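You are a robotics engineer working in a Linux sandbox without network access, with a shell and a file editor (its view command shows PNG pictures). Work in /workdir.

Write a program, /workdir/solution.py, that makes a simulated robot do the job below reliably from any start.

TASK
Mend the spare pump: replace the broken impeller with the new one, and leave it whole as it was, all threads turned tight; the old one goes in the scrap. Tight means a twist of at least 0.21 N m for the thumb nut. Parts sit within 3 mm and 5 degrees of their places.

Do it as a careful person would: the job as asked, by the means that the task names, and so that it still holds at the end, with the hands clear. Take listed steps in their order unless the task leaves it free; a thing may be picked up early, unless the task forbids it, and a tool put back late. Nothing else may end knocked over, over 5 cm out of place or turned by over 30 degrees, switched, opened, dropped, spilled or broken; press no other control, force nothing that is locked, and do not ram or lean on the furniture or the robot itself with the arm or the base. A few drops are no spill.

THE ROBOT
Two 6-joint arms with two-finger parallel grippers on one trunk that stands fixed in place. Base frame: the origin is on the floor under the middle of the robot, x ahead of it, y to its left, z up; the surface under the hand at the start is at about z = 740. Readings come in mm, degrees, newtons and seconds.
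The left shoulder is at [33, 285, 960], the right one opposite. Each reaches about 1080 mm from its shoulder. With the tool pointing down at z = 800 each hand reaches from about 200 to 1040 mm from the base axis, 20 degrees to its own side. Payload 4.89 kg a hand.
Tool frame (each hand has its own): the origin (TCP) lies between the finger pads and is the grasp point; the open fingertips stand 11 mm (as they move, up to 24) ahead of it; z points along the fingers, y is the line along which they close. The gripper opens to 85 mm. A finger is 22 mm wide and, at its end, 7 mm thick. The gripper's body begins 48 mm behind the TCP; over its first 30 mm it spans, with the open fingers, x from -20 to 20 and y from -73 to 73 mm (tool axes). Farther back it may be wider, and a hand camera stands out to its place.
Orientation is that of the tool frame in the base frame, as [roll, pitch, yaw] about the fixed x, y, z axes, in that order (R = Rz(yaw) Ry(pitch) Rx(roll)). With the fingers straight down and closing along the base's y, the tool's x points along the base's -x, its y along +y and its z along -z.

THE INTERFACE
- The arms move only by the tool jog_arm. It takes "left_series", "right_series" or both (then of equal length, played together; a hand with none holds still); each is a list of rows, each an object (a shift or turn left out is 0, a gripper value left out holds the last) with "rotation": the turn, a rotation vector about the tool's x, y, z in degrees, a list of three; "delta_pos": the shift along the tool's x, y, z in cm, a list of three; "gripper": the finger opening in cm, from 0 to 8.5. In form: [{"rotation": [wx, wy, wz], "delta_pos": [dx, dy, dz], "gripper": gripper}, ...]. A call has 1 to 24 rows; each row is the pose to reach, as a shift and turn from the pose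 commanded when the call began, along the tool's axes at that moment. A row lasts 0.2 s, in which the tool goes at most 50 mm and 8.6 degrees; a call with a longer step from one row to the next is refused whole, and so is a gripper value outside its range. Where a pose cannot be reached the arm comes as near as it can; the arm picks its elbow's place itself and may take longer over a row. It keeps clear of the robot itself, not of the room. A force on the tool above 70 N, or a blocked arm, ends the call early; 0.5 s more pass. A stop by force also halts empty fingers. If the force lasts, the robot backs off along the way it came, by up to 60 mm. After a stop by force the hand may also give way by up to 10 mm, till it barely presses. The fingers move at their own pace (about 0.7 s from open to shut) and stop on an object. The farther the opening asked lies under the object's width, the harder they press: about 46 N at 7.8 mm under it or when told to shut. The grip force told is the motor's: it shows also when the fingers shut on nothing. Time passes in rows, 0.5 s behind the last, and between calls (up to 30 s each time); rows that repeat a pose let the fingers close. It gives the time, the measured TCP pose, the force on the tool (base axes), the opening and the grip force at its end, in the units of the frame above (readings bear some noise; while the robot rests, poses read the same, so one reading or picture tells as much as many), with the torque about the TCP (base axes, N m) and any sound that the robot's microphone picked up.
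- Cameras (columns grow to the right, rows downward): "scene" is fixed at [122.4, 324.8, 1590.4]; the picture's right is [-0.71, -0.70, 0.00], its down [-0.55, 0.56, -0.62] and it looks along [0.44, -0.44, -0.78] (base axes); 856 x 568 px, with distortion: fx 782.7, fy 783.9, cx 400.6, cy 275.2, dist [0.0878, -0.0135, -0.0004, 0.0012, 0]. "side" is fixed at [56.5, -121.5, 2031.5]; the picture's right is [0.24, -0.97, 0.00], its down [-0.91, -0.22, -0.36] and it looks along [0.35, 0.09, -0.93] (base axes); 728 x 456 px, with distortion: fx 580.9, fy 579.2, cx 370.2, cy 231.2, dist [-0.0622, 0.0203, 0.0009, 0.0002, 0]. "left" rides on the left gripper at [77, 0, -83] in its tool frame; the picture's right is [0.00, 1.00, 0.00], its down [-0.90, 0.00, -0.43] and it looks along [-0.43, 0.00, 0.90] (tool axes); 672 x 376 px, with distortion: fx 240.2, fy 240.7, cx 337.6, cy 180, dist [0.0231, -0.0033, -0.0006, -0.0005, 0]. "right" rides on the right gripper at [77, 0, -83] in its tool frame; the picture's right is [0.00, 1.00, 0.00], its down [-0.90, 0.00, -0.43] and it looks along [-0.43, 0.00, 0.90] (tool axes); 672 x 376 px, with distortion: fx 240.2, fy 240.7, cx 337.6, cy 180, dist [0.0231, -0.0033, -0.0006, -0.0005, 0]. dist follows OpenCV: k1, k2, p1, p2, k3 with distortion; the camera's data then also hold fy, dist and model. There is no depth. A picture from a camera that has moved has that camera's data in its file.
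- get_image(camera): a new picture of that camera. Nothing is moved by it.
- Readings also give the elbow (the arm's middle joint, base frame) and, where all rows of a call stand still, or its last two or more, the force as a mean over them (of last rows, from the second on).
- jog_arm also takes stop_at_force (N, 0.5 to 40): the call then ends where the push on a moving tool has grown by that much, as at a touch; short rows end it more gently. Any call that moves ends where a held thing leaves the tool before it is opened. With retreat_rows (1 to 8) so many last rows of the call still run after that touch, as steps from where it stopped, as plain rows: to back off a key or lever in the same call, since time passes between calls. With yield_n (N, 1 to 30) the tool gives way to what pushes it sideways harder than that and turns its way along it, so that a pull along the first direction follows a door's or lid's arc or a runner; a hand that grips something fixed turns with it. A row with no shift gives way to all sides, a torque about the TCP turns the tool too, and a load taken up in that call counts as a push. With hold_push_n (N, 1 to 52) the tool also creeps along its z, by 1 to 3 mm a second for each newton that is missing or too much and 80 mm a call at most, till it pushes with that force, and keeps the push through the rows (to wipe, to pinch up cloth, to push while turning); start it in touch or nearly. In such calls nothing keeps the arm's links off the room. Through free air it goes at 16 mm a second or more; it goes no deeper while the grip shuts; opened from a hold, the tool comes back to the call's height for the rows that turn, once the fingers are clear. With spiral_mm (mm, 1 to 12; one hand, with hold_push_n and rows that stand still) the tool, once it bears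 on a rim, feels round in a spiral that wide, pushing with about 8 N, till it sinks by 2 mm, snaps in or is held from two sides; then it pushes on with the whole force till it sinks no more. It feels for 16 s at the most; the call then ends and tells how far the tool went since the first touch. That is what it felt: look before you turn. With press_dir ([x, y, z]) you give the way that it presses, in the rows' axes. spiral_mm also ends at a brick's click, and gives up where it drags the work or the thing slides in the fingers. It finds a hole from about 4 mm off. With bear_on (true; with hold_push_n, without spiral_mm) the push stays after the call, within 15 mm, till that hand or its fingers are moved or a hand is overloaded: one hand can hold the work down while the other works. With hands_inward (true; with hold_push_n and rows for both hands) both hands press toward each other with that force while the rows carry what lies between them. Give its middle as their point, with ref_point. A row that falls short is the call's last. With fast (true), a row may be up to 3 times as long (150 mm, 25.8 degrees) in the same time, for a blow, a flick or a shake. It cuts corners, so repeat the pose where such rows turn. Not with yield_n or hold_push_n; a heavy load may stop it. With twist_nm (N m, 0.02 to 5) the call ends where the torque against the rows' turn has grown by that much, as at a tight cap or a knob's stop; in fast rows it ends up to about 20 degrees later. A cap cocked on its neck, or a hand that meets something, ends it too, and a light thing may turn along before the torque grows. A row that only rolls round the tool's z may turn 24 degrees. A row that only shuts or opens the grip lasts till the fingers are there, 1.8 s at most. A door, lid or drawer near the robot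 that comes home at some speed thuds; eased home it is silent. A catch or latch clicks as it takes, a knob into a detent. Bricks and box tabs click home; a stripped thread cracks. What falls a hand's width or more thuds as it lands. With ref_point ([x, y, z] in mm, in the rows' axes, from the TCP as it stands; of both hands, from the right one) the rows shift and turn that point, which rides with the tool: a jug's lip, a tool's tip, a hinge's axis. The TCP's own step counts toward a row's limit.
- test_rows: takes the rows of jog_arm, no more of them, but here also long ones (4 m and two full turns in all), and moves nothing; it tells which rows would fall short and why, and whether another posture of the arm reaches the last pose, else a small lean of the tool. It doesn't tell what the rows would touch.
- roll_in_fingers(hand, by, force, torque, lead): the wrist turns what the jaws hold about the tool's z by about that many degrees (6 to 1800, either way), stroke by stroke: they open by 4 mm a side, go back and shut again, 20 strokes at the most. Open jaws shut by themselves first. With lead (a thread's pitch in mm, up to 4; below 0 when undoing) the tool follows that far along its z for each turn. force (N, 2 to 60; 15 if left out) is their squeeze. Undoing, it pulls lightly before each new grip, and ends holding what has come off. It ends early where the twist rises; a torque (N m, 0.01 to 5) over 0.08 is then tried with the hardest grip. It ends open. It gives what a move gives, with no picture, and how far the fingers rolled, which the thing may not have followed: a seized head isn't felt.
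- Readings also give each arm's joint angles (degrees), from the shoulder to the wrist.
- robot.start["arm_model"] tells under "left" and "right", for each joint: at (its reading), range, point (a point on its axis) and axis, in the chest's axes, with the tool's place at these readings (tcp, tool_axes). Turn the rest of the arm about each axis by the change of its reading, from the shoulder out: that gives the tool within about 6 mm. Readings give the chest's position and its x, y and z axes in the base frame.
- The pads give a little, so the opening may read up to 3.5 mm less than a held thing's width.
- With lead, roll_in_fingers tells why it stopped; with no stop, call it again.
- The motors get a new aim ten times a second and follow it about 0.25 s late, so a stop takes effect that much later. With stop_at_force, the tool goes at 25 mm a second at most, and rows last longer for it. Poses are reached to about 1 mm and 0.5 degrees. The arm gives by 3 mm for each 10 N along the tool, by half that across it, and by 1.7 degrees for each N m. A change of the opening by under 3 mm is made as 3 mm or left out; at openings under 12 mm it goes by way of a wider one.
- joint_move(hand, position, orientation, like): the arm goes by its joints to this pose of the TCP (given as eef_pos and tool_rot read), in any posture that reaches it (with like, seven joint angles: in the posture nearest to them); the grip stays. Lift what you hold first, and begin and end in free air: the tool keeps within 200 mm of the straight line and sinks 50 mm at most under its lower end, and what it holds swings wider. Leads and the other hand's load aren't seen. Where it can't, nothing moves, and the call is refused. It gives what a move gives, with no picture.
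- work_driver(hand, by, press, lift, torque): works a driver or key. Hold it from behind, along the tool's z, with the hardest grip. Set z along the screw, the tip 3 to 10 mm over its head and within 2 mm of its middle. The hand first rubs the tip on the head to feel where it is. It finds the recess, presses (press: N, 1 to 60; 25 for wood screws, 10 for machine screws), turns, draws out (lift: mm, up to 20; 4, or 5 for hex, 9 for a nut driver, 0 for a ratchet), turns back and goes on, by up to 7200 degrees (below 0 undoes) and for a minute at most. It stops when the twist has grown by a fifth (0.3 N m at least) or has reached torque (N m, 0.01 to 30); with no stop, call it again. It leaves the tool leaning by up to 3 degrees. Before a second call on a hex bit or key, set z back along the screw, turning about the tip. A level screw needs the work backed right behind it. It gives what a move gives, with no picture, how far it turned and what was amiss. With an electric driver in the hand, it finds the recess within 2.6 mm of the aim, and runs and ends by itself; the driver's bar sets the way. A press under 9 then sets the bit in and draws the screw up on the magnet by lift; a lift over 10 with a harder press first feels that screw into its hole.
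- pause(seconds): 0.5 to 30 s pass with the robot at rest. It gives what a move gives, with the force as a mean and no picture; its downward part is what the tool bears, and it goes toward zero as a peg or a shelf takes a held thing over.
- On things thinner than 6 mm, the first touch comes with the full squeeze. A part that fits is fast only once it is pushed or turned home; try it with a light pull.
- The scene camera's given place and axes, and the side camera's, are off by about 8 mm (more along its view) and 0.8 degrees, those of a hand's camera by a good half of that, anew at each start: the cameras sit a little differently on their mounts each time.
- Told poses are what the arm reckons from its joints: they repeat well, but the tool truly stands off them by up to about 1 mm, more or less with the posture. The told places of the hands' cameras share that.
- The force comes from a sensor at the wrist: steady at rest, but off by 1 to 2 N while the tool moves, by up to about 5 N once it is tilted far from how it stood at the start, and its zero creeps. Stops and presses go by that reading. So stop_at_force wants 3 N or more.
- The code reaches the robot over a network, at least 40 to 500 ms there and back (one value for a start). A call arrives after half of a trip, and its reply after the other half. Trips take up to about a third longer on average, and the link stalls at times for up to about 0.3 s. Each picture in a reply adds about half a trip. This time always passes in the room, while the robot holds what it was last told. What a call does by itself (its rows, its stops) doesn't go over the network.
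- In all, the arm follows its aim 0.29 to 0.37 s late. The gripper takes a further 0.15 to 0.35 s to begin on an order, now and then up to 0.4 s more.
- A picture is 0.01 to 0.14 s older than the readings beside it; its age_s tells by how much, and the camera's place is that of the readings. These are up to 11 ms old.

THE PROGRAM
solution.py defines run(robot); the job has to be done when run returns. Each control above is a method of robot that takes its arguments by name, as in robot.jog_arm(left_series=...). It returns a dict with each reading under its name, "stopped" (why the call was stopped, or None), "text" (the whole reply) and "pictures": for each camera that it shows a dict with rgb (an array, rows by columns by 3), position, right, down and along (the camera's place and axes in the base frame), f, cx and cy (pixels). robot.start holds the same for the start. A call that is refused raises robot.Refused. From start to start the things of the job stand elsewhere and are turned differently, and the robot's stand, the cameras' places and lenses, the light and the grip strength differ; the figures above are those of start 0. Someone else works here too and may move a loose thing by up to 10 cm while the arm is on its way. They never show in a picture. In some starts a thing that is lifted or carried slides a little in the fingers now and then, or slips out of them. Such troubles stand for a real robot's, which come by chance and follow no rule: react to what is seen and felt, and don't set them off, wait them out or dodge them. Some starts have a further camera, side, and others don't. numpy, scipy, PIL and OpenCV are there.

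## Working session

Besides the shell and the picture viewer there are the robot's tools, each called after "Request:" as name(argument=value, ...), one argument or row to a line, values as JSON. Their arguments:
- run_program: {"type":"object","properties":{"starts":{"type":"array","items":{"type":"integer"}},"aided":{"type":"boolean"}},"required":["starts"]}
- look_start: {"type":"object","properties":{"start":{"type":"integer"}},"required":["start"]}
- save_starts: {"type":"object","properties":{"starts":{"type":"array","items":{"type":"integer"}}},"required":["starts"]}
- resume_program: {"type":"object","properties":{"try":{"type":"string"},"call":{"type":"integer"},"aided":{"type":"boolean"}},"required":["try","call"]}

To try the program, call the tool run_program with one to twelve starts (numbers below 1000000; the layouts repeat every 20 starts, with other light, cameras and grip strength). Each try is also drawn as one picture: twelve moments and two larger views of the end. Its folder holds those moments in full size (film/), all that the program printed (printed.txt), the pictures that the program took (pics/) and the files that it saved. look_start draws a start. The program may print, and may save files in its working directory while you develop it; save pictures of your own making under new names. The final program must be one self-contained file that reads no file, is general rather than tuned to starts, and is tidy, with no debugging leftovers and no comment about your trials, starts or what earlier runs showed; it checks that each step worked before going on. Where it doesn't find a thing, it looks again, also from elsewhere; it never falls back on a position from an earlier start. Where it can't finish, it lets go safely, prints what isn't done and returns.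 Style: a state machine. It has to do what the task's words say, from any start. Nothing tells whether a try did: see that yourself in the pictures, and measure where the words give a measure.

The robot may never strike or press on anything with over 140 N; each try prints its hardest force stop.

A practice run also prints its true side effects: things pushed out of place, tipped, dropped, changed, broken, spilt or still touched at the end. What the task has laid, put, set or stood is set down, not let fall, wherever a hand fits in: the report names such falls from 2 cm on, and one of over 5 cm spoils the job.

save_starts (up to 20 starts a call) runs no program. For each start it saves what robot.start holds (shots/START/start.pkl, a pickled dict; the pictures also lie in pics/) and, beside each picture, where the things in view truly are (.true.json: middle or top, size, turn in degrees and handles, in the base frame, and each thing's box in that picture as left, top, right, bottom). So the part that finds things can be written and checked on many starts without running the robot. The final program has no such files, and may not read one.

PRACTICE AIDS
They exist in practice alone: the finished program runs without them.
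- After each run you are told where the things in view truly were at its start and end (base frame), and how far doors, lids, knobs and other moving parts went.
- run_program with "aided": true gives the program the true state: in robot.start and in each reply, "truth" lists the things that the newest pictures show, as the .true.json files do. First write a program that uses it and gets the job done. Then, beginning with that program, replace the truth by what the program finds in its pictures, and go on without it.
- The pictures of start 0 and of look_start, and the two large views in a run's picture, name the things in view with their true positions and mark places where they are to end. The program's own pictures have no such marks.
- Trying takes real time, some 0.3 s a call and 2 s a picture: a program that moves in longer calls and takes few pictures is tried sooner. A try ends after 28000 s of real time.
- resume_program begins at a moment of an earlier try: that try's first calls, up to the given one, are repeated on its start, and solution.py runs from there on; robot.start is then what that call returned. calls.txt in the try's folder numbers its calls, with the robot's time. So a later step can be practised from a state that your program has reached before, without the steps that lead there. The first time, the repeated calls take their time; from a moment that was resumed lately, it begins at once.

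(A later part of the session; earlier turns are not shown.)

View /workdir/v/a.png

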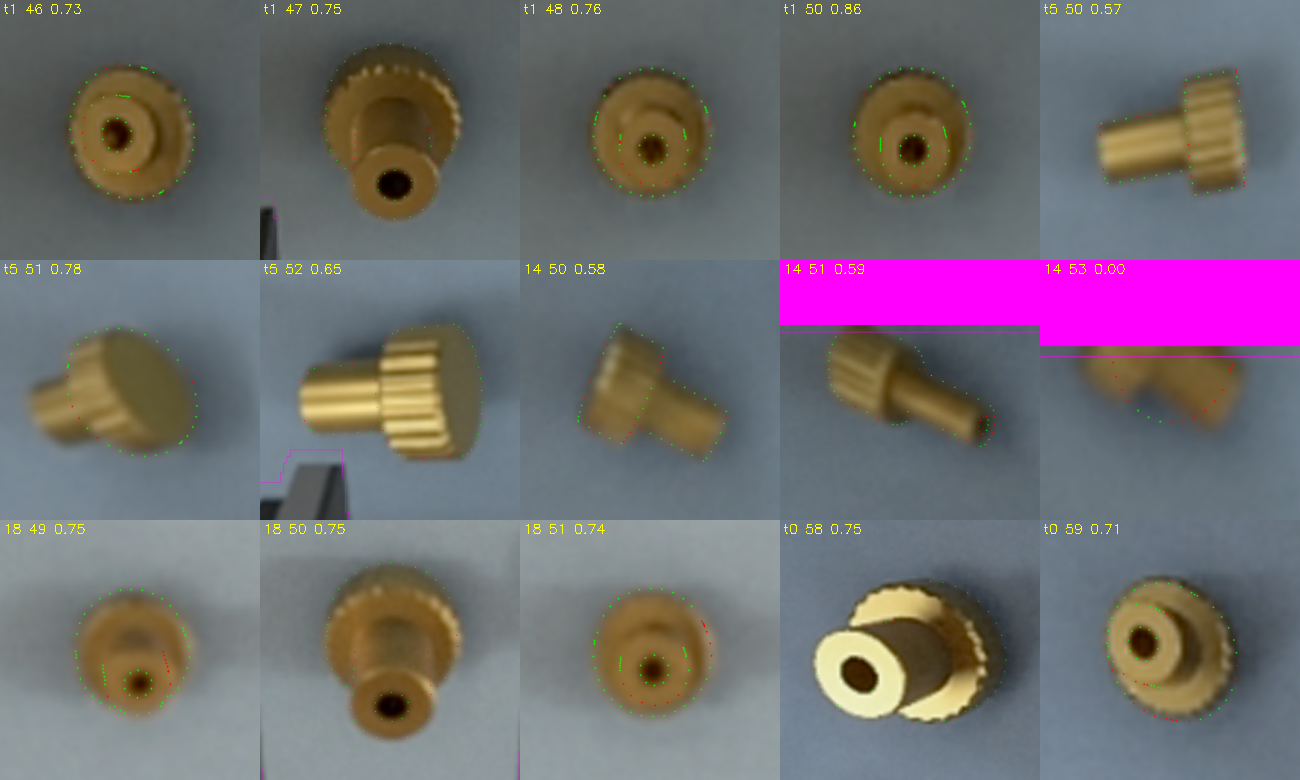

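```bash
cd /workdir && ls -la . src dev old && wc -l src/* && cat dev/mk.sh && cat src/00* src/10*
```

```text
.:
total 100
drwxr-xr-x 10 agent agent  4096 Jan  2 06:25 .
drwxr-xr-x 22 root  root   4096 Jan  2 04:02 ..
drwxr-xr-x  2 agent agent  4096 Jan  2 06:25 dev
drwxr-xr-x  3 agent agent  4096 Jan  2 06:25 old
drwxr-xr-x  2 agent agent  4096 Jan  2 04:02 pics
drwxr-xr-x 52 agent agent  4096 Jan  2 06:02 runs
drwxr-xr-x 22 agent agent  4096 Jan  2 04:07 shots
-rw-r--r--  1 agent agent 58788 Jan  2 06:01 solution.py
drwxr-xr-x  2 agent agent  4096 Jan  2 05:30 src
drwxr-xr-x  3 agent agent  4096 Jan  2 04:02 start0
drwxr-xr-x  2 agent agent  4096 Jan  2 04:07 v

dev:
total 136
drwxr-xr-x  2 agent agent 4096 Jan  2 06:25 .
drwxr-xr-x 10 agent agent 4096 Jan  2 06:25 ..
-rw-r--r--  1 agent agent 3209 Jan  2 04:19 base.py
-rw-r--r--  1 agent agent 1521 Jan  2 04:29 cam.py
-rwxr-xr-x  1 agent agent  292 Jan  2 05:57 d.sh
-rw-r--r--  1 agent agent 1290 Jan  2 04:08 e1.py
-rw-r--r--  1 agent agent 2783 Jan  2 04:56 e10.py
-rw-r--r--  1 agent agent 2530 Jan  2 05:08 e11.py
-rw-r--r--  1 agent agent  978 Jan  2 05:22 e12.py
-rw-r--r--  1 agent agent 1080 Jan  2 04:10 e2.py
-rw-r--r--  1 agent agent  816 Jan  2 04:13 e3.py
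-rw-r--r--  1 agent agent 1640 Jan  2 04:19 e4.py
-rw-r--r--  1 agent agent 1767 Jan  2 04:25 e5.py
-rw-r--r--  1 agent agent 1525 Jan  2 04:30 e6.py
-rw-r--r--  1 agent agent 2507 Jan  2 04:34 e7.py
-rw-r--r--  1 agent agent  857 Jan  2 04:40 e8.py
-rw-r--r--  1 agent agent 2537 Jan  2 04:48 e9.py
-rw-r--r--  1 agent agent 1407 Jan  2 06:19 kin.py
-rw-r--r--  1 agent agent 1121 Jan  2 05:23 look1.py
-rwxr-xr-x  1 agent agent  312 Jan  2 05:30 mk.sh
-rw-r--r--  1 agent agent  698 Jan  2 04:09 mont.py
-rw-r--r--  1 agent agent  978 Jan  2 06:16 sb.py
-rw-r--r--  1 agent agent 5239 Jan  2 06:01 spy.py
-rw-r--r--  1 agent agent 1829 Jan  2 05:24 t1.py
-rw-r--r--  1 agent agent 3373 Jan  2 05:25 t2.py
-rw-r--r--  1 agent agent  936 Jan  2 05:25 t3.py
-rw-r--r--  1 agent agent 1799 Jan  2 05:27 t4.py
-rw-r--r--  1 agent agent  530 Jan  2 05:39 t5.py
-rw-r--r--  1 agent agent  664 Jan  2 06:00 t6.py
-rw-r--r--  1 agent agent  604 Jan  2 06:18 t7.py
-rw-r--r--  1 agent agent 1089 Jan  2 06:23 t8.py
-rw-r--r--  1 agent agent  993 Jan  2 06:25 t9.py
-rw-r--r--  1 agent agent 2829 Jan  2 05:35 vt.py

old:
total 12
drwxr-xr-x  3 agent agent 4096 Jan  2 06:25 .
drwxr-xr-x 10 agent agent 4096 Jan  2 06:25 ..
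drwxr-xr-x  2 agent agent 4096 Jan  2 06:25 src_018

src:
total 76
drwxr-xr-x  2 agent agent  4096 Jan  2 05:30 .
drwxr-xr-x 10 agent agent  4096 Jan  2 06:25 ..
-rw-r--r--  1 agent agent    28 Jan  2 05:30 00_head.py
-rw-r--r--  1 agent agent  2152 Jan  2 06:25 10_geometry.py
-rw-r--r--  1 agent agent 13942 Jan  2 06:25 20_vision.py
-rw-r--r--  1 agent agent  7916 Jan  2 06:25 30_parts.py
-rw-r--r--  1 agent agent  6160 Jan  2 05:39 40_hand.py
-rw-r--r--  1 agent agent  3386 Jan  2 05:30 50_table.py
-rw-r--r--  1 agent agent 23529 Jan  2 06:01 60_job.py
    1 src/00_head.py
   80 src/10_geometry.py
  262 src/20_vision.py
  171 src/30_parts.py
  127 src/40_hand.py
   71 src/50_table.py
  490 src/60_job.py
 1202 total
#!/bin/bash
cd /workdir; cat src/*.py > solution.py
[ "$1" = dev ] && cat dev/spy.py >> solution.py
[ -n "$2" ] && cat "$2" >> solution.py
python3 -c "import ast;ast.parse(open('solution.py').read())" && python3 -c "exec(open('solution.py').read().replace(\"open('dev.txt', 'w')\",'None'))" && wc -l solution.py
"""Mends the spare pump."""
from copy import copy
from dataclasses import dataclass
from functools import lru_cache

import cv2
import numpy as np
from scipy.spatial.transform import Rotation

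TABLE = 740.0               # its height, roughly; the pump's views refine it
SHOULDER = (33.0, 285.0)    # of the left arm, which does the work
PITCH = 1.0                 # of the studs
PULL = 6.0                  # the lift that tries a nut's thread
TWIST = 0.32                # aimed at, well over the 0.21 N m asked


# ---------------------------------------------------------------- geometry

def frame(place=(0, 0, 0), turn=np.eye(3)):
    pose = np.eye(4)
    pose[:3, :3], pose[:3, 3] = turn, place
    return pose


def spin(x=0.0, y=0.0, z=0.0):
    return Rotation.from_rotvec([x, y, z], degrees=True).as_matrix()


def upright(place, yaw=0.0):
    return frame(place, spin(z=yaw))


def nudged(pose, step):
    """The pose shifted by step[:3] and turned about its own origin by step[3:]."""
    return frame(pose[:3, 3] + step[:3], spin(*step[3:]) @ pose[:3, :3])


def raised(pose, height):
    return frame(pose[:3, 3] + [0, 0, height], pose[:3, :3])


def backed(pose, distance):
    """The pose drawn back along its own axis."""
    return pose @ frame([0, 0, distance])


def apart(a, b):
    """The level distance between two poses."""
    return float(norm(a[:2, 3] - b[:2, 3]))


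def apart_from(places, pose):
    return norm(places[..., :2] - pose[:2, 3], axis=-1)


def carry(pose, points):
    return np.asarray(points, float) @ pose[:3, :3].T + pose[:3, 3]


def yaw_of(pose):
    return np.degrees(np.arctan2(-pose[0, 1], pose[1, 1]))


def tilt_of(pose):
    return np.degrees(np.arccos(np.clip(pose[2, 2], -1, 1)))


def wrap(angle, period=360.0):
    return (angle + period / 2) % period - period / 2


def ring(radius, z, count=24, centre=(0, 0)):
    a = np.linspace(0, 2 * np.pi, count, endpoint=False)
    return np.c_[centre[0] + radius * np.cos(a), centre[1] + radius * np.sin(a), np.full(count, float(z))]


def box(xs, ys, zs):
    return np.array([[x, y, z] for x in xs for y in ys for z in zs], float)


norm, inv = np.linalg.norm, np.linalg.inv
```

```bash
cd /workdir && cat src/20*
```

```text
# ---------------------------------------------------------------- pictures

def finger_reach(opening):
    """How far the fingertips stand beyond the grasp point."""
    return 23.5 - 12.5 * (opening / 85) ** 2.3


def finger_blocks(opening):
    """Convex blocks, in the hand's frame, that enclose the fingers at this opening."""
    half, tip = opening / 2, -finger_reach(opening)
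    blocks = [box((-20, 20), (-45, 45), (62, 75))]
    for side in (1, -1):
        blocks.append(box((-11.5, 11.5), (side * (half + 0.5), side * (half + 8)), (tip + 0.5, tip + 40)))
        blocks.append(np.r_[box((-8, 8), (side * (half + 5), side * (half + 14)), (tip + 4,)),
                            box((-10, 10), (side * (half + 5), side * (half + 21)), (tip + 40,))])
        blocks.append(np.r_[box((-15, 15), (side * (half + 1), side * (half + 22)), (tip + 38, tip + 56)),
                            box((-20, 20), (side * 8, side * (half * 0.45 + 52)), (62, 75))])
    return blocks


class View:
    """A picture of the hand camera, with the camera's corrected pose and the fingers masked."""

    def __init__(self, picture, hand, opening, mount):
        self.told = frame(picture['position'], np.array([picture['right'], picture['down'], picture['along']]).T)
        self.focal = np.array([picture['f'], picture.get('fy', picture['f'])])
        self.middle = np.array([picture['cx'], picture['cy']])
        self.dist = np.array(picture.get('dist', [0.0] * 5), float)
        self.hand, self.opening = hand, opening
        self.rgb = np.asarray(picture['rgb'], np.float32)
        self.tone = cv2.GaussianBlur(self.rgb, (0, 0), 0.7)
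        slope = np.hypot(*np.gradient(self.tone, axis=(0, 1)))
        self.grain = float(np.percentile(norm(slope, axis=2), 35)) + 0.1
        self.correct(mount)

    def correct(self, mount):
        self.camera = self.told @ mount
        self.clear = np.ones(self.rgb.shape[:2], np.float32)
        for block in finger_blocks(self.opening):
            self.paint(self.clear, carry(self.hand, block), 0)
        self.clear[:2] = self.clear[-2:] = self.clear[:, :2] = self.clear[:, -2:] = 0

    def without(self, bodies):
        """The same view with these convex bodies masked too."""
        view = copy(self)
        view.clear = self.clear.copy()
        for body in bodies:
            view.paint(view.clear, body, 0)
        return view

    def project(self, points, camera=None):
        q = carry(inv(self.camera if camera is None else camera), points)
        xy = np.clip(q[..., :2] / np.maximum(q[..., 2:], 1.0), -2.2, 2.2)
        x, y = xy[..., 0], xy[..., 1]
        k1, k2, p1, p2, k3 = self.dist
        r2 = np.minimum(x * x + y * y, 3.0)
        gain = 1 + r2 * (k1 + r2 * (k2 + r2 * k3))
        bent = np.stack([x * gain + 2 * p1 * x * y + p2 * (r2 + 2 * x * x),
                         y * gain + 2 * p2 * x * y + p1 * (r2 + 2 * y * y)], -1)
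        return bent * self.focal + self.middle

    def rays(self, pixels):
        matrix = np.array([[self.focal[0], 0, self.middle[0]], [0, self.focal[1], self.middle[1]], [0, 0, 1]])
        xy = cv2.undistortPoints(np.asarray(pixels, float).reshape(-1, 1, 2), matrix, self.dist)[:, 0]
        rays = np.c_[xy, np.ones(len(xy))] @ self.camera[:3, :3].T
        return rays / norm(rays, axis=1, keepdims=True)

    def paint(self, image, points, value):
        """Fills the outline of a convex body."""
        hull = cv2.convexHull(np.round(self.project(points) * 16).astype(np.int32))
        cv2.fillConvexPoly(image, hull, value, shift=4)

    @staticmethod
    def sample(image, pixels):
        pixels = np.asarray(pixels, np.float32)
        flat = pixels.reshape(len(pixels), -1, 2)
        values = cv2.remap(image, flat[..., 0], flat[..., 1], cv2.INTER_LINEAR)
        return values.reshape(pixels.shape[:-1] + image.shape[2:])

    def sees(self, points):
        return self.sample(self.clear, self.project(points)) > 0.99

    def colours(self, points):
        """The colours at those of the points that are in view."""
        return self.sample(self.tone, self.project(points))[self.sees(points)]


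# ---------------------------------------------------------------- edge models

class Shape:
    """Sample points on a part's level edges, and the cylinders that may hide them.

    The part's frame has its origin in the middle of its foot. An edge joins a wall to a top (face 1) or an
    underside (face -1). It counts where it is an outline, and with `crease` also where both faces show."""

    def __init__(self):
        self.points, self.normals = np.zeros((0, 3)), np.zeros((0, 3))
        self.faces, self.creases = np.zeros(0), np.zeros(0, bool)
        self.solids, self.flanks = [], []

    def edge(self, points, normals, face=1, crease=False):
        self.points, self.normals = np.r_[self.points, points], np.r_[self.normals, normals]
        self.faces = np.r_[self.faces, np.broadcast_to(face, len(points))]
        self.creases = np.r_[self.creases, np.broadcast_to(crease, len(points))]
        return self

    def circle(self, radius, z, count, face=1, crease=False):
        return self.edge(ring(radius, z, count), ring(1, 0, count), face, crease)

    def hole(self, radius, z, count, centre=(0, 0), face=1):
        return self.edge(ring(radius, z, count, centre), -ring(1, 0, count), face, True)

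    def solid(self, radius, low, high, flank=0):
        self.solids.append((np.zeros(2), radius, low, high))
        self.flanks += [(radius, z) for z in np.linspace(low, high, flank + 2)[1:-1]]
        return self

    def add(self, other, offset):
        self.solids += [(c + offset[:2], r, low + offset[2], high + offset[2]) for c, r, low, high in other.solids]
        return self.edge(other.points + offset, other.normals, other.faces, other.creases)

    def outline(self, eye, pose):
        """The edge points that can be seen from here, and their tangents, in the part's frame."""
        eye = carry(inv(pose), eye)
        sight = eye - self.points
        wall = np.sum(sight * self.normals, 1) > 0.03 * norm(sight, axis=1)
        face = sight[:, 2] * self.faces > 0
        shown = np.where(self.creases, face, wall != face)
        points, tangents = [self.points[shown]], [np.cross([0, 0, 1], self.normals[shown])]
        for radius, z in self.flanks:
            if norm(eye[:2]) > radius:
                angles = np.arctan2(eye[1], eye[0]) + np.array([1, -1]) * np.arccos(radius / norm(eye[:2]))
                points.append(np.c_[radius * np.cos(angles), radius * np.sin(angles), [z, z]])
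                tangents.append([[0, 0, 1]] * 2)
        points, tangents = np.concatenate(points), np.concatenate(tangents)
        keep, sight = np.ones(len(points), bool), eye - points
        for centre, radius, low, high in self.solids:
            off = points[:, :2] - centre
            ends = np.maximum(np.sort((np.array([low, high]) - points[:, 2:]) / (sight[:, 2:] + 1e-9)), 0)
            nearest = np.clip(-np.sum(off * sight[:, :2], 1) / (np.sum(sight[:, :2] ** 2, 1) + 1e-9), *ends.T)
            keep &= (ends[:, 1] - ends[:, 0] < 1e-4) | (norm(off + nearest[:, None] * sight[:, :2], axis=1) > radius - 0.3)
        return points[keep], tangents[keep]


class Match:
    """The edges that a view shows near a shape's outline."""

    def __init__(self, view, shape, pose, reach):
        points, tangents = shape.outline(view.camera[:3, 3], pose)
        seen = view.sees(carry(pose, points))
        self.view, self.points, tangents, self.share = view, points[seen], tangents[seen], seen.mean()
        if not len(self.points):
            self.pixels = self.across = np.zeros((0, 2))
            self.weight = self.offset = np.zeros(0)
            return
        pixels = view.project(carry(pose, self.points))
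        along = view.project(carry(pose, self.points + 0.2 * tangents)) - pixels
        along /= norm(along, axis=1, keepdims=True) + 1e-9
        self.across = along[:, ::-1] * [1, -1]
        steps = np.arange(-reach - 1, reach + 1.01, 0.5)
        spots = pixels[:, None] + steps[:, None] * self.across[:, None]
        lines = [view.sample(view.tone, spots + side * along[:, None]) for side in (-1, 0, 1)]
        profile = sum(lines) / 3
        slope = norm(profile[:, 2:] - profile[:, :-2], axis=2)
        skew = norm(lines[2] - lines[0], axis=2)[:, 1:-1] / 2
        before, here, after = slope[:, :-2], slope[:, 1:-1], slope[:, 2:]
        steps = steps[2:-2]
        good = (here >= before) & (here > after) & (skew[:, 1:-1] < 0.5 * here)
        good &= view.sample(view.clear, spots[:, 2:-2]) > 0.99
        strength = good * here ** 2 / (here ** 2 + (3 * view.grain) ** 2)
        best = np.argmax(strength * here ** 0.3 * np.exp(-0.5 * (steps / (0.7 * reach)) ** 2), 1)
        a, b, c = (v[np.arange(len(best)), best] for v in (before, here, after))
        self.offset = steps[best] + 0.25 * np.clip((a - c) / np.minimum(a - 2 * b + c, -1e-9), -1, 1)
        self.weight = strength[np.arange(len(best)), best]
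        self.pixels = pixels + self.offset[:, None] * self.across

    def errors(self, pose, camera=None):
        return np.sum((self.view.project(carry(pose, self.points), camera) - self.pixels) * self.across, 1)

    def quality(self, slack=0.9):
        """The share of the visible outline that the picture bears out."""
        return float(np.sum(self.weight * np.exp(-0.5 * (self.offset / slack) ** 2)) / max(len(self.weight), 12))


def robust_fit(errors, weight, start, leeway, scale):
    """Gauss-Newton steps on pixel errors; leeway is each unknown's prior spread about zero (0 fixes it)."""
    x, free = np.array(start, float), np.flatnonzero(leeway)
    for _ in range(3):
        e = errors(x)
        slopes = np.array([(errors(x + 0.01 * np.eye(len(x))[i]) - e) / 0.01 for i in free]).T
        w = weight / (1 + (e / scale) ** 2) ** 2
        prior = 1 / np.asarray(leeway, float)[free] ** 2
        x[free] -= np.linalg.solve(slopes.T @ (w[:, None] * slopes) + np.diag(prior), slopes.T @ (w * e) + prior * x[free])
    return x


def refine(views, shape, pose, leeway, reaches=(4, 3, 2, 1.5), held=False):
    """Fits a shape's pose to the views' edges and returns it with its quality. A held pose is in the hand's frame."""
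    bases = [view.hand if held else np.eye(4) for view in views]
    x = np.zeros(6)
    for reach in reaches:
        matches = [Match(view, shape, base @ nudged(pose, x), reach) for view, base in zip(views, bases)]
        weight = np.concatenate([m.weight for m in matches])
        x = robust_fit(lambda v: np.concatenate([m.errors(base @ nudged(pose, v)) for m, base in zip(matches, bases)]),
                       weight, x, leeway, 0.6 * reach)
    pose = nudged(pose, x)
    return pose, float(np.mean([Match(view, shape, base @ pose, 2).quality() for view, base in zip(views, bases)]))


def plan_view(view, image, centre, half, z, cell):
    """The image as seen from straight above on the plane at height z; rows run along x, columns along y."""
    steps = np.arange(-half, half + cell / 2, cell)
    x, y = np.meshgrid(centre[0] + steps, centre[1] + steps, indexing='ij')
    return view.sample(image, view.project(np.stack([x, y, np.full_like(x, z)], -1)))


def scan(view, shape, poses, reach, count):
    """Slides these poses, which share one place, level through the view, and returns the likeliest results."""
    centre, eye = poses[0][:3, 3], view.camera[:3, 3]
    cell = float(np.clip(norm(eye - centre) / view.focal[0], 0.8, 2.0))
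    rim, span = int((norm(shape.points, axis=1).max() + 30) / cell), int(reach / cell)

    @lru_cache(None)
    def edges(z):
        """How much the plan view at this height looks like an edge, for each of eight directions."""
        half = (rim + span) * cell
        clear = cv2.erode(plan_view(view, view.clear, centre, half, z, cell), np.ones((3, 3))) > 0.99
        gx, gy = np.gradient(plan_view(view, view.tone, centre, half, z, cell), axis=(0, 1))
        power = np.sum(gx * gx + gy * gy, 2) + (4 * view.grain) ** 2
        field = np.dstack([np.sum(gy * gy - gx * gx, 2), np.sum(-2 * gx * gy, 2)]) * (clear / power)[..., None]
        field = cv2.GaussianBlur(field.astype(np.float32), (0, 0), 0.9)
        return [field @ way for way in ring(1, 0, 8)[:, :2].astype(np.float32)]

    size = 2 * span + 1
    best, choice = np.full((size, size), -1, np.float32), np.zeros((size, size), int)
    for index, pose in enumerate(poses):
        points, tangents = shape.outline(eye, pose)
        points, tangents = carry(pose, points), tangents @ pose[:3, :3].T
        rays = (points - eye) / (points[:, 2:] - eye[2])
        heights = np.round(points[:, 2] / 3) * 3
        cells = np.round((points + rays * (heights - points[:, 2])[:, None] - centre) / cell).astype(int) + rim
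        flat = tangents - rays * tangents[:, 2:]
        ways = np.round(np.arctan2(flat[:, 1], flat[:, 0]) * 8 / np.pi).astype(int) % 8
        votes = np.zeros_like(best)
        for z, way, (i, j, _) in zip(heights, ways, np.clip(cells, 0, 2 * rim)):
            votes += edges(z)[way][i:i + size, j:j + size]
        votes /= len(points)
        choice[votes > best] = index
        best = np.maximum(best, votes)
    peaks = sorted(np.argwhere(best == cv2.dilate(best, np.ones((9, 9)))), key=lambda peak: -best[tuple(peak)])
    return [nudged(poses[choice[i, j]], np.array([i - span, j - span, 0, 0, 0, 0]) * cell) for i, j in peaks[:count]]


def triangulate(views, shape, pose):
    """Fits a pose that the first view has shown, at a doubtful distance, to all views."""
    eye = views[0].camera[:3, 3]
    ray = (pose[:3, 3] - eye) / norm(pose[:3, 3] - eye)
    guess = max((frame(pose[:3, 3] + step * ray, pose[:3, :3]) for step in np.arange(-21, 22, 3.5)),
                key=lambda guess: Match(views[1], shape, guess, 3).quality(2))
    return refine(views, shape, guess, (5, 5, 5, 10, 10, 10), (4, 3, 2, 2, 1.5))
```

```bash
cd /workdir && cat src/30*; cat src/40*
```

```text
# ---------------------------------------------------------------- the pump's parts

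STUD = 56.0


def nut_shape():
    shape = Shape().circle(13.8, 34, 32).circle(13.8, 22, 32, -1).circle(7.5, 0, 16, -1)
    shape.hole(3.2, 0, 10, face=-1)
    return shape.solid(13.8, 22, 34, flank=3).solid(7.5, 0, 22, flank=6)


def strainer_shape(holes=True, boss=32.9, ear=11.1):
    """A cap on a flange: two ears joined to a round boss by straight sides."""
    shape = Shape().circle(27.4, 23.8, 36).solid(27.4, 5, 23.8).solid(boss - 0.5, 0, 5)
    lean = np.arcsin((boss - ear) / STUD)
    arcs = np.r_[np.linspace(0.08, lean, 3, endpoint=False), np.full(12, lean), np.linspace(lean + 0.12, 1.45, 5)]
    out = np.r_[np.zeros(3), np.linspace(0, 1, 12), np.ones(5)]
    for sy in (1, -1):
        for sx in (1, -1):
            normals = np.c_[sx * np.cos(arcs), sy * np.sin(arcs), 0 * arcs]
            points = normals * (boss + out * (ear - boss))[:, None] + np.outer(out, [0, sy * STUD, 0])
            shape.edge(points + [0, 0, 5], normals).edge(points, normals, -1)
        if holes:
            shape.hole(3.9, 5, 10, (0, sy * STUD)).hole(3.9, 0, 10, (0, sy * STUD), -1)
    return shape


def cover_shape():
    shape = Shape().circle(68.2, 5, 64).circle(68.2, 0, 64, -1).circle(20, 21, 16).hole(15, 21, 32).solid(20, 5, 21)
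    for y in (STUD, -STUD):
        shape.hole(3.9, 5, 14, (0, y)).hole(3.9, 0, 14, (0, y), -1)
    return shape.hole(15, 0, 32, face=-1).solid(68.2, 0, 5)


def impeller_shape():
    shape = Shape().circle(35.3, 3, 48).circle(35.3, 0, 48, -1).circle(10.4, 29, 24, crease=True).hole(5.1, 29, 20)
    return shape.hole(5.1, 0, 20, face=-1).solid(10.4, 3, 29).solid(35.3, 0, 3)


def pump_shape():
    """The closed pump, from the table up."""
    shape = Shape().circle(68.2, 145, 72).add(strainer_shape(holes=False), np.array([0, 0, 145.0]))
    for y in (STUD, -STUD):
        shape.add(Shape().circle(13.8, 34, 28).solid(13.8, 22, 34).solid(7.5, 0, 22), np.array([0, y, 150.0]))
    return shape


def pump_bodies(pump):
    """Convex bodies that fill the pump and its stand."""
    return [carry(pump, body) for body in (np.r_[ring(60, 62), ring(69, 135), ring(69, 146), ring(29, 170)],
                                           box((-62, 62), (-82, 82), (0, 62)))]


def tray_shape():
    shape = Shape()
    for turn in (spin(z=90 * k) for k in range(4)):
        side = np.c_[np.full(14, 60.0), np.linspace(-46, 46, 14), np.zeros(14)] @ turn.T
        normals = np.tile(turn[:, 0], (14, 1))
        shape.edge(side + [0, 0, 25], normals).edge(side, normals, -1)
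    return shape


@dataclass
class Grip:
    """A way to hold a part: the point between the pads, in the part's frame, and the hand's turns about it."""
    centre: tuple
    width: float
    opening: float                  # to get the fingers round it
    yaws: tuple = tuple(range(0, 360, 15))

    def pose(self, yaw=None, lean=0.0):
        """The hand's pose in the part's frame. The fingertips reach a little past the centre."""
        turn = upright([0, 0, 0], self.yaws[0] if yaw is None else yaw)
        return backed(turn @ frame(self.centre, spin(y=lean)), finger_reach(self.width) - 6.5)


@dataclass
class Kind:
    """What the program knows of a sort of part. Heights count from its foot."""
    shape: Shape
    columns: tuple                  # (x, y, top, radius), which cover it
    core: np.ndarray                # points inside it, for its colour
    period: float = 0.0             # its symmetry in yaw; 0 if it is round
    tilts: tuple = (0,)             # in which it may come to rest
    grip: Grip = None               # from above
    back_grip: Grip = None          # from its foot, when it has toppled
    seat: float = 0.0               # its foot above the table, when it is in the pump
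    entry: float = 0.0              # above its seat, where it first meets studs or shaft

    @property
    def radius(self):
        return max(np.hypot(x, y) + radius for x, y, _, radius in self.columns)

    @property
    def height(self):
        return max(column[2] for column in self.columns)

    @property
    def grip_height(self):
        return self.grip.pose()[2, 3]

    def lowest(self, pose):
        return carry(pose, self.shape.points)[:, 2].min()

    def rests(self, place, tilt):
        """Its poses with this tilt, turned every way, on a surface at this place."""
        ways = np.linspace(0, 360, max(1, round(24 * np.sin(np.radians(tilt)))), endpoint=False)
        yaws = np.arange(0, self.period, 5 if len(ways) == 1 else 12) if self.period else (0,)
        poses = [frame(place, spin(z=way) @ spin(y=tilt) @ spin(z=yaw)) for way in ways for yaw in yaws]
        return [raised(pose, place[2] - self.lowest(pose)) for pose in poses]


NECK_FLATS = tuple(np.arange(22.5, 360, 45))
NUT = Kind(nut_shape(), ((0, 0, 34, 14),), np.r_[ring(11, 28, 12), ring(5.5, 10, 8)], 0, (0, 75, 180, 35, 110, 145),
           Grip((0, 0, 27.5), 27.5, 40), Grip((0, 0, 8.5), 15, 32), 150, 9)
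STRAINER = Kind(strainer_shape(), ((0, 0, 24, 33), (0, 30, 5, 22), (0, -30, 5, 22), (0, STUD, 5, 11), (0, -STUD, 5, 11)),
                ring(15, 12), 180, (0, 180, 12, 25),
                Grip((0, 0, 18.8), 56, 70, tuple(range(0, 360, 30))), Grip((0, 0, -1), 66, 80, (90, 270)), 145, 14)
COVER = Kind(cover_shape(), ((0, 0, 5, 68), (0, 0, 21, 20)), ring(42, 2), 180, (0, 180, 12, 25, 162),
             Grip((0, 0, 15), 38, 55, NECK_FLATS), Grip((0, 39.2, 1.5), 58, 70, NECK_FLATS), 140, 19)
IMPELLER = Kind(impeller_shape(), ((0, 0, 16, 35), (0, 0, 29, 11)), ring(22, 2), 0, (0, 180, 15, 30, 150),
                Grip((0, 0, 21.5), 19.7, 34), Grip((0, 0, 1.5), 70.5, 85), 122, 24)
TRAY_FLOOR = 4.0
TRAY = Kind(tray_shape(), tuple((x, y, 25, 6) for x, y, _ in box(*[range(-57, 58, 6)] * 2, (0,)) if 57 in (abs(x), abs(y))),
            ring(47, TRAY_FLOOR), 90)
PUMP = Kind(pump_shape(), ((0, 0, 184, 72),), None, 180)

# Colours against the table's, from and to: warmth, greenness, brightness.
BRASS = (0.7, 0.08, 0.1), (3.0, 0.7, 5.0)
BLACK = (-0.2, -0.2, 0.0), (0.5, 0.2, 0.68)
GREY = (-0.1, -0.15, 0.55), (0.4, 0.15, 2.2)
WHITE = (0.04, -0.15, 0.4), (0.46, 0.15, 3.5)
BROWN = (0.46, -0.2, 0.2), (1.0, 0.12, 1.3)
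RED = (0.6, -1.2, 0.2), (2.0, -0.2, 1.6)


@dataclass(eq=False)
class Part:
    name: str
    kind: Kind
    colour: tuple
    pose: np.ndarray                # where it was last seen
    seat: np.ndarray = None         # where it belongs in the pump
    where: str = 'seat'             # seat, hand, table, scrap or lost


def spot_pump(view, centre, reach, yaws):
    """The pump's pose as one view shows it, and its quality. The camera's distance may be well off."""
    guesses = [guess for z in (0, 10, -10)
               for guess in scan(view, PUMP.shape, [upright([*centre, TABLE + z], yaw) for yaw in yaws], reach, 2)]
    return max((refine([view], PUMP.shape, guess, (8, 8, 8, 0.5, 0.5, 4), (5, 4, 3, 2, 1.5)) for guess in guesses),
               key=lambda fit: fit[1])


def bundle(views, poses, pump):
    """Fits the camera's seat on the hand and the pump's pose to all views, from a first fit in each."""
    x, leeway = np.zeros(12), (6, 6, 6, 1, 1, 1, 20, 20, 2, 0, 0, 10)
    for reach, scales in ((2, (40, 3)), (2, (1,)), (1.5, (1,)), (1.5, (0.8,))):
        matches = [Match(view, PUMP.shape, pose, reach) for view, pose in zip(views, poses)]

        def errors(x):
            return np.concatenate([match.errors(nudged(pump, x[6:]), match.view.told @ nudged(np.eye(4), x[:6]))
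                                   for match in matches])
        for scale in scales:
            x = robust_fit(errors, np.concatenate([match.weight for match in matches]), x, leeway, scale)
        for view in views:
            view.correct(nudged(np.eye(4), x[:6]))
        poses = [nudged(pump, x[6:])] * len(views)
    return nudged(np.eye(4), x[:6]), poses[0]


# ---------------------------------------------------------------- the hand

class Trouble(Exception):
    """A step that did not work."""


class Slipped(Trouble):
    """The held part has left the fingers."""


class Hand:
    """One arm. Its poses have z pointing up the hand and y along the fingers' closing line, so that a hand
    that points straight down is `upright`. The arm sticks a little round its aim, so moves count from the aim."""

    FLIP = frame(turn=np.diag([-1.0, 1.0, -1.0]))

    def __init__(self, robot, side):
        self.robot, self.side = robot, side
        self.held_width = None
        self.read(robot.start)
        self.aim, self.yaw = self.pose, yaw_of(self.pose)

    def read(self, reply):
        side = self.side
        turn = Rotation.from_euler('xyz', reply[side + '_tool_rot'], degrees=True).as_matrix()
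        self.pose = frame(reply[side + '_eef_pos'], turn) @ self.FLIP
        self.force = np.array(reply[side + '_wrist_force'], float)
        self.twist = float(reply[side + '_torque'][2])
        self.opening = float(reply[side + '_grip_width'])
        self.stopped = reply.get('stopped') or ''

    def set_aim(self, pose, near):
        self.aim, self.yaw = pose, near + wrap(yaw_of(pose) - near)

    def send(self, rows, end, yaw, **options):
        """Plays rows that end at this pose and yaw. True if they ran to their end."""
        start, start_yaw = self.aim, self.yaw
        try:
            reply = self.robot.jog_arm(**{self.side + '_series': rows}, **options)
        except self.robot.Refused as refusal:
            raise Trouble(f'a move was refused: {refusal}')
        self.read(reply)
        if 'on the row' in self.stopped:
            line = end[:3, 3] - start[:3, 3]
            share = (self.pose[:3, 3] - start[:3, 3]) @ line / max(line @ line, 1e-9)
            self.set_aim(self.between(start, start_yaw, end, yaw, share), start_yaw + share * (yaw - start_yaw))
        elif self.stopped or 'hold_push_n' in options:
            self.set_aim(self.pose, (start_yaw + yaw) / 2)
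        else:
            self.set_aim(end, yaw)
        if self.held_width and ('left the tool' in self.stopped or self.opening < self.held_width - 6):
            self.held_width = None
            raise Slipped('the part left the fingers')
        return not self.stopped

    @staticmethod
    def lean(pose, yaw):
        return Rotation.from_matrix(spin(z=-yaw) @ pose[:3, :3]).as_rotvec(degrees=True)

    def between(self, a, a_yaw, b, b_yaw, share):
        lean = (1 - share) * self.lean(a, a_yaw) + share * self.lean(b, b_yaw)
        return frame(a[:3, 3] + share * (b[:3, 3] - a[:3, 3]), spin(z=a_yaw + share * (b_yaw - a_yaw)) @ spin(*lean))

    def row(self, pose, opening=None):
        step = inv(self.aim @ self.FLIP) @ pose @ self.FLIP
        row = {'delta_pos': (step[:3, 3] / 10).tolist(),
               'rotation': Rotation.from_matrix(step[:3, :3]).as_rotvec(degrees=True).tolist()}
        return row if opening is None else {**row, 'gripper': opening / 10}

    def yaw_range(self, place):
        """The yaws that the left wrist can take up here."""
        bearing = np.degrees(np.arctan2(SHOULDER[1] - place[1], place[0] - SHOULDER[0]))
        return -166 - bearing, 166 - bearing

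    def can_turn_to(self, pose):
        low, high = self.yaw_range(pose[:3, 3])
        return (yaw_of(pose) - low) % 360 < high - low

    def move(self, goal, step=40.0, opening=None, rest=0, yaw=None, **options):
        """Moves in a straight line by this much a row. True if nothing stopped it."""
        if yaw is None:
            low, high = self.yaw_range(goal[:3, 3])
            yaws = self.yaw + wrap(yaw_of(goal) - self.yaw) + np.array([0, 360, -360])
            yaw = yaws[np.argmin(np.maximum(np.maximum(low - yaws, yaws - high), 0))]
        while True:
            turn = np.hypot(yaw - self.yaw, norm(self.lean(goal, yaw) - self.lean(self.aim, self.yaw)))
            needed = max(1, int(np.ceil(max(norm(goal[:3, 3] - self.aim[:3, 3]) / step, turn / 8))))
            count = min(needed, 21)
            poses = [self.between(self.aim, self.yaw, goal, yaw, (i + 1) / needed) for i in range(count)]
            poses += poses[-1:] * (rest if count == needed else 0)
            if not self.send([self.row(pose, opening) for pose in poses], poses[-1],
                             self.yaw + count / needed * (yaw - self.yaw), **options):
                return False
            if count == needed:
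                return True

    def go(self, goal, step=40.0, opening=None, **options):
        """Moves through free air and checks that the hand got there."""
        for _ in range(3):
            if not self.move(goal, step, opening, 1, **options):
                raise Trouble(f'the hand was stopped on its way: {self.stopped}')
            off = np.r_[self.pose[:3, 3] - self.aim[:3, 3],
                        Rotation.from_matrix(self.pose[:3, :3] @ self.aim[:3, :3].T).as_rotvec(degrees=True)]
            there = norm(off[:3]) < 2 and norm(off[3:]) < 1.5
            self.set_aim(nudged(self.aim, off * (0.3 if there else 1)), self.yaw)
            if there:
                return
        raise Trouble('the hand cannot reach its goal')

    def feel(self, goal, step=2.0, force=4.0):
        """Moves gently until something is touched. True if it was."""
        return not self.move(goal, step, rest=1, stop_at_force=force)

    def roll(self, yaw, opening=None, then_rise=0.0, rest=1, **options):
        """Sets the fingers, rolls the upright hand about its own axis, and then rises."""
        turn = yaw - self.yaw
        count = max(1, int(np.ceil(abs(turn) / 23.5)))
        rows = [] if opening is None else [{'gripper': opening / 10}]
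        rows += [{'rotation': [0, 0, -turn * (i + 1) / count]} for i in range(count)]
        rows += [{'rotation': [0, 0, -turn], 'delta_pos': [0, 0, -then_rise / 10]}] * rest
        return self.send(rows, self.aim @ upright([0, 0, then_rise], turn), yaw, **options)

    def set_fingers(self, opening):
        self.held_width = None
        self.send([{'gripper': opening / 10}], self.aim, self.yaw)
```

```bash
cd /workdir && cat src/50*
```

```text
# ---------------------------------------------------------------- room on the table

def chroma(rgb):
    logs = np.log(np.asarray(rgb, np.float32) + 4)
    return np.stack([logs[..., 0] - logs[..., 2], logs[..., 1] - (logs[..., 0] + logs[..., 2]) / 2], -1)


class TableMap:
    """Where the table round the pump is bare, judged by the colour that prevails on its near side."""

    HALF, CELL = 400.0, 4.0

    def __init__(self, views, pump):
        self.centre = pump[:3, 3]
        steps = np.arange(-self.HALF, self.HALF + 1, self.CELL)
        x, y = np.meshgrid(steps, steps, indexing='ij')
        self.places = np.dstack([x, y]) + self.centre[:2]
        near = (x < 40) & (np.hypot(x, y) > 120) & (np.hypot(x, y) < 200)
        bare = np.zeros(x.shape, bool)
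        for view in views:
            seen = plan_view(view, view.clear, self.centre, self.HALF, self.centre[2], self.CELL) > 0.99
            top = plan_view(view, cv2.blur(view.rgb, (3, 3)), self.centre, self.HALF, self.centre[2], self.CELL)
            self.colour = np.median(top[near & seen], 0)
            shade = top.sum(2) / self.colour.sum()
            bare |= seen & (norm(chroma(top) - chroma(self.colour), axis=2) < 0.14) & (shade > 0.4) & (shade < 1.9)
        bare = cv2.medianBlur(bare.astype(np.uint8), 3)
        labels = cv2.connectedComponents(bare, connectivity=4)[1]
        self.bare = labels == np.bincount(labels[near & (bare > 0)], minlength=2).argmax()
        self.room = self.distances(self.bare)
        self.headroom = self.distances(self.bare | (x < 110))

    def distances(self, free):
        return cv2.distanceTransform(np.pad(free, 1).astype(np.uint8), cv2.DIST_L2, 5)[1:-1, 1:-1] * self.CELL

    def at(self, grid, places):
        cells = np.round((places[..., :2] - self.centre[:2] + self.HALF) / self.CELL).astype(int)
        cells = np.clip(cells, 0, len(grid) - 1)
        return grid[cells[..., 0], cells[..., 1]]


def hand_balls(opening):
    """Balls (x, y, z, radius) that fill the hand, its camera and the wrist."""
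    half = opening / 2
    balls = [(0, 0, 95, 46), (0, 0, 140, 46), (0, 0, 190, 46), (-82, 0, 92, 26), (-55, 0, 110, 22)]
    for side in (1, -1):
        balls += [(0, side * (half + 2), 9 - finger_reach(opening), 9), (0, side * (half + 8), 15, 14),
                  (0, side * (38 + 0.17 * opening), 55, 22)]
    return np.array(balls, float)


def columns_of(kind, pose):
    """Columns (x, y, top, radius) that cover a thing."""
    return [(*carry(pose, [0, y, kind.height]), radius) for y, radius in kind.footprint]


def pump_columns(pump):
    """Columns that cover the pump with its stand, the stand's brackets and the outlet."""
    columns = [(x, y, 62, 25) for x in (-42, 0, 42) for y in (-62, -21, 21, 62)]
    columns += [(0, 96, 12, 15), (0, -96, 12, 15), (75, -25, 140, 18), (95, -25, 140, 18)]
    return columns_of(PUMP, pump) + [(*carry(pump, column[:3]), column[3]) for column in columns]


def gaps(centres, radii, columns):
    """The least gap between balls (along the last axis but one of centres) and columns."""
    columns = np.array(columns)
    level = norm(centres[..., None, :2] - columns[:, :2], axis=-1) - columns[:, 3]
    above = centres[..., None, 2] - columns[:, 2]
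    gap = np.where((level > 0) & (above > 0), np.hypot(level, above), np.maximum(level, above))
    return (gap.min(-1) - radii).min(-1)
```

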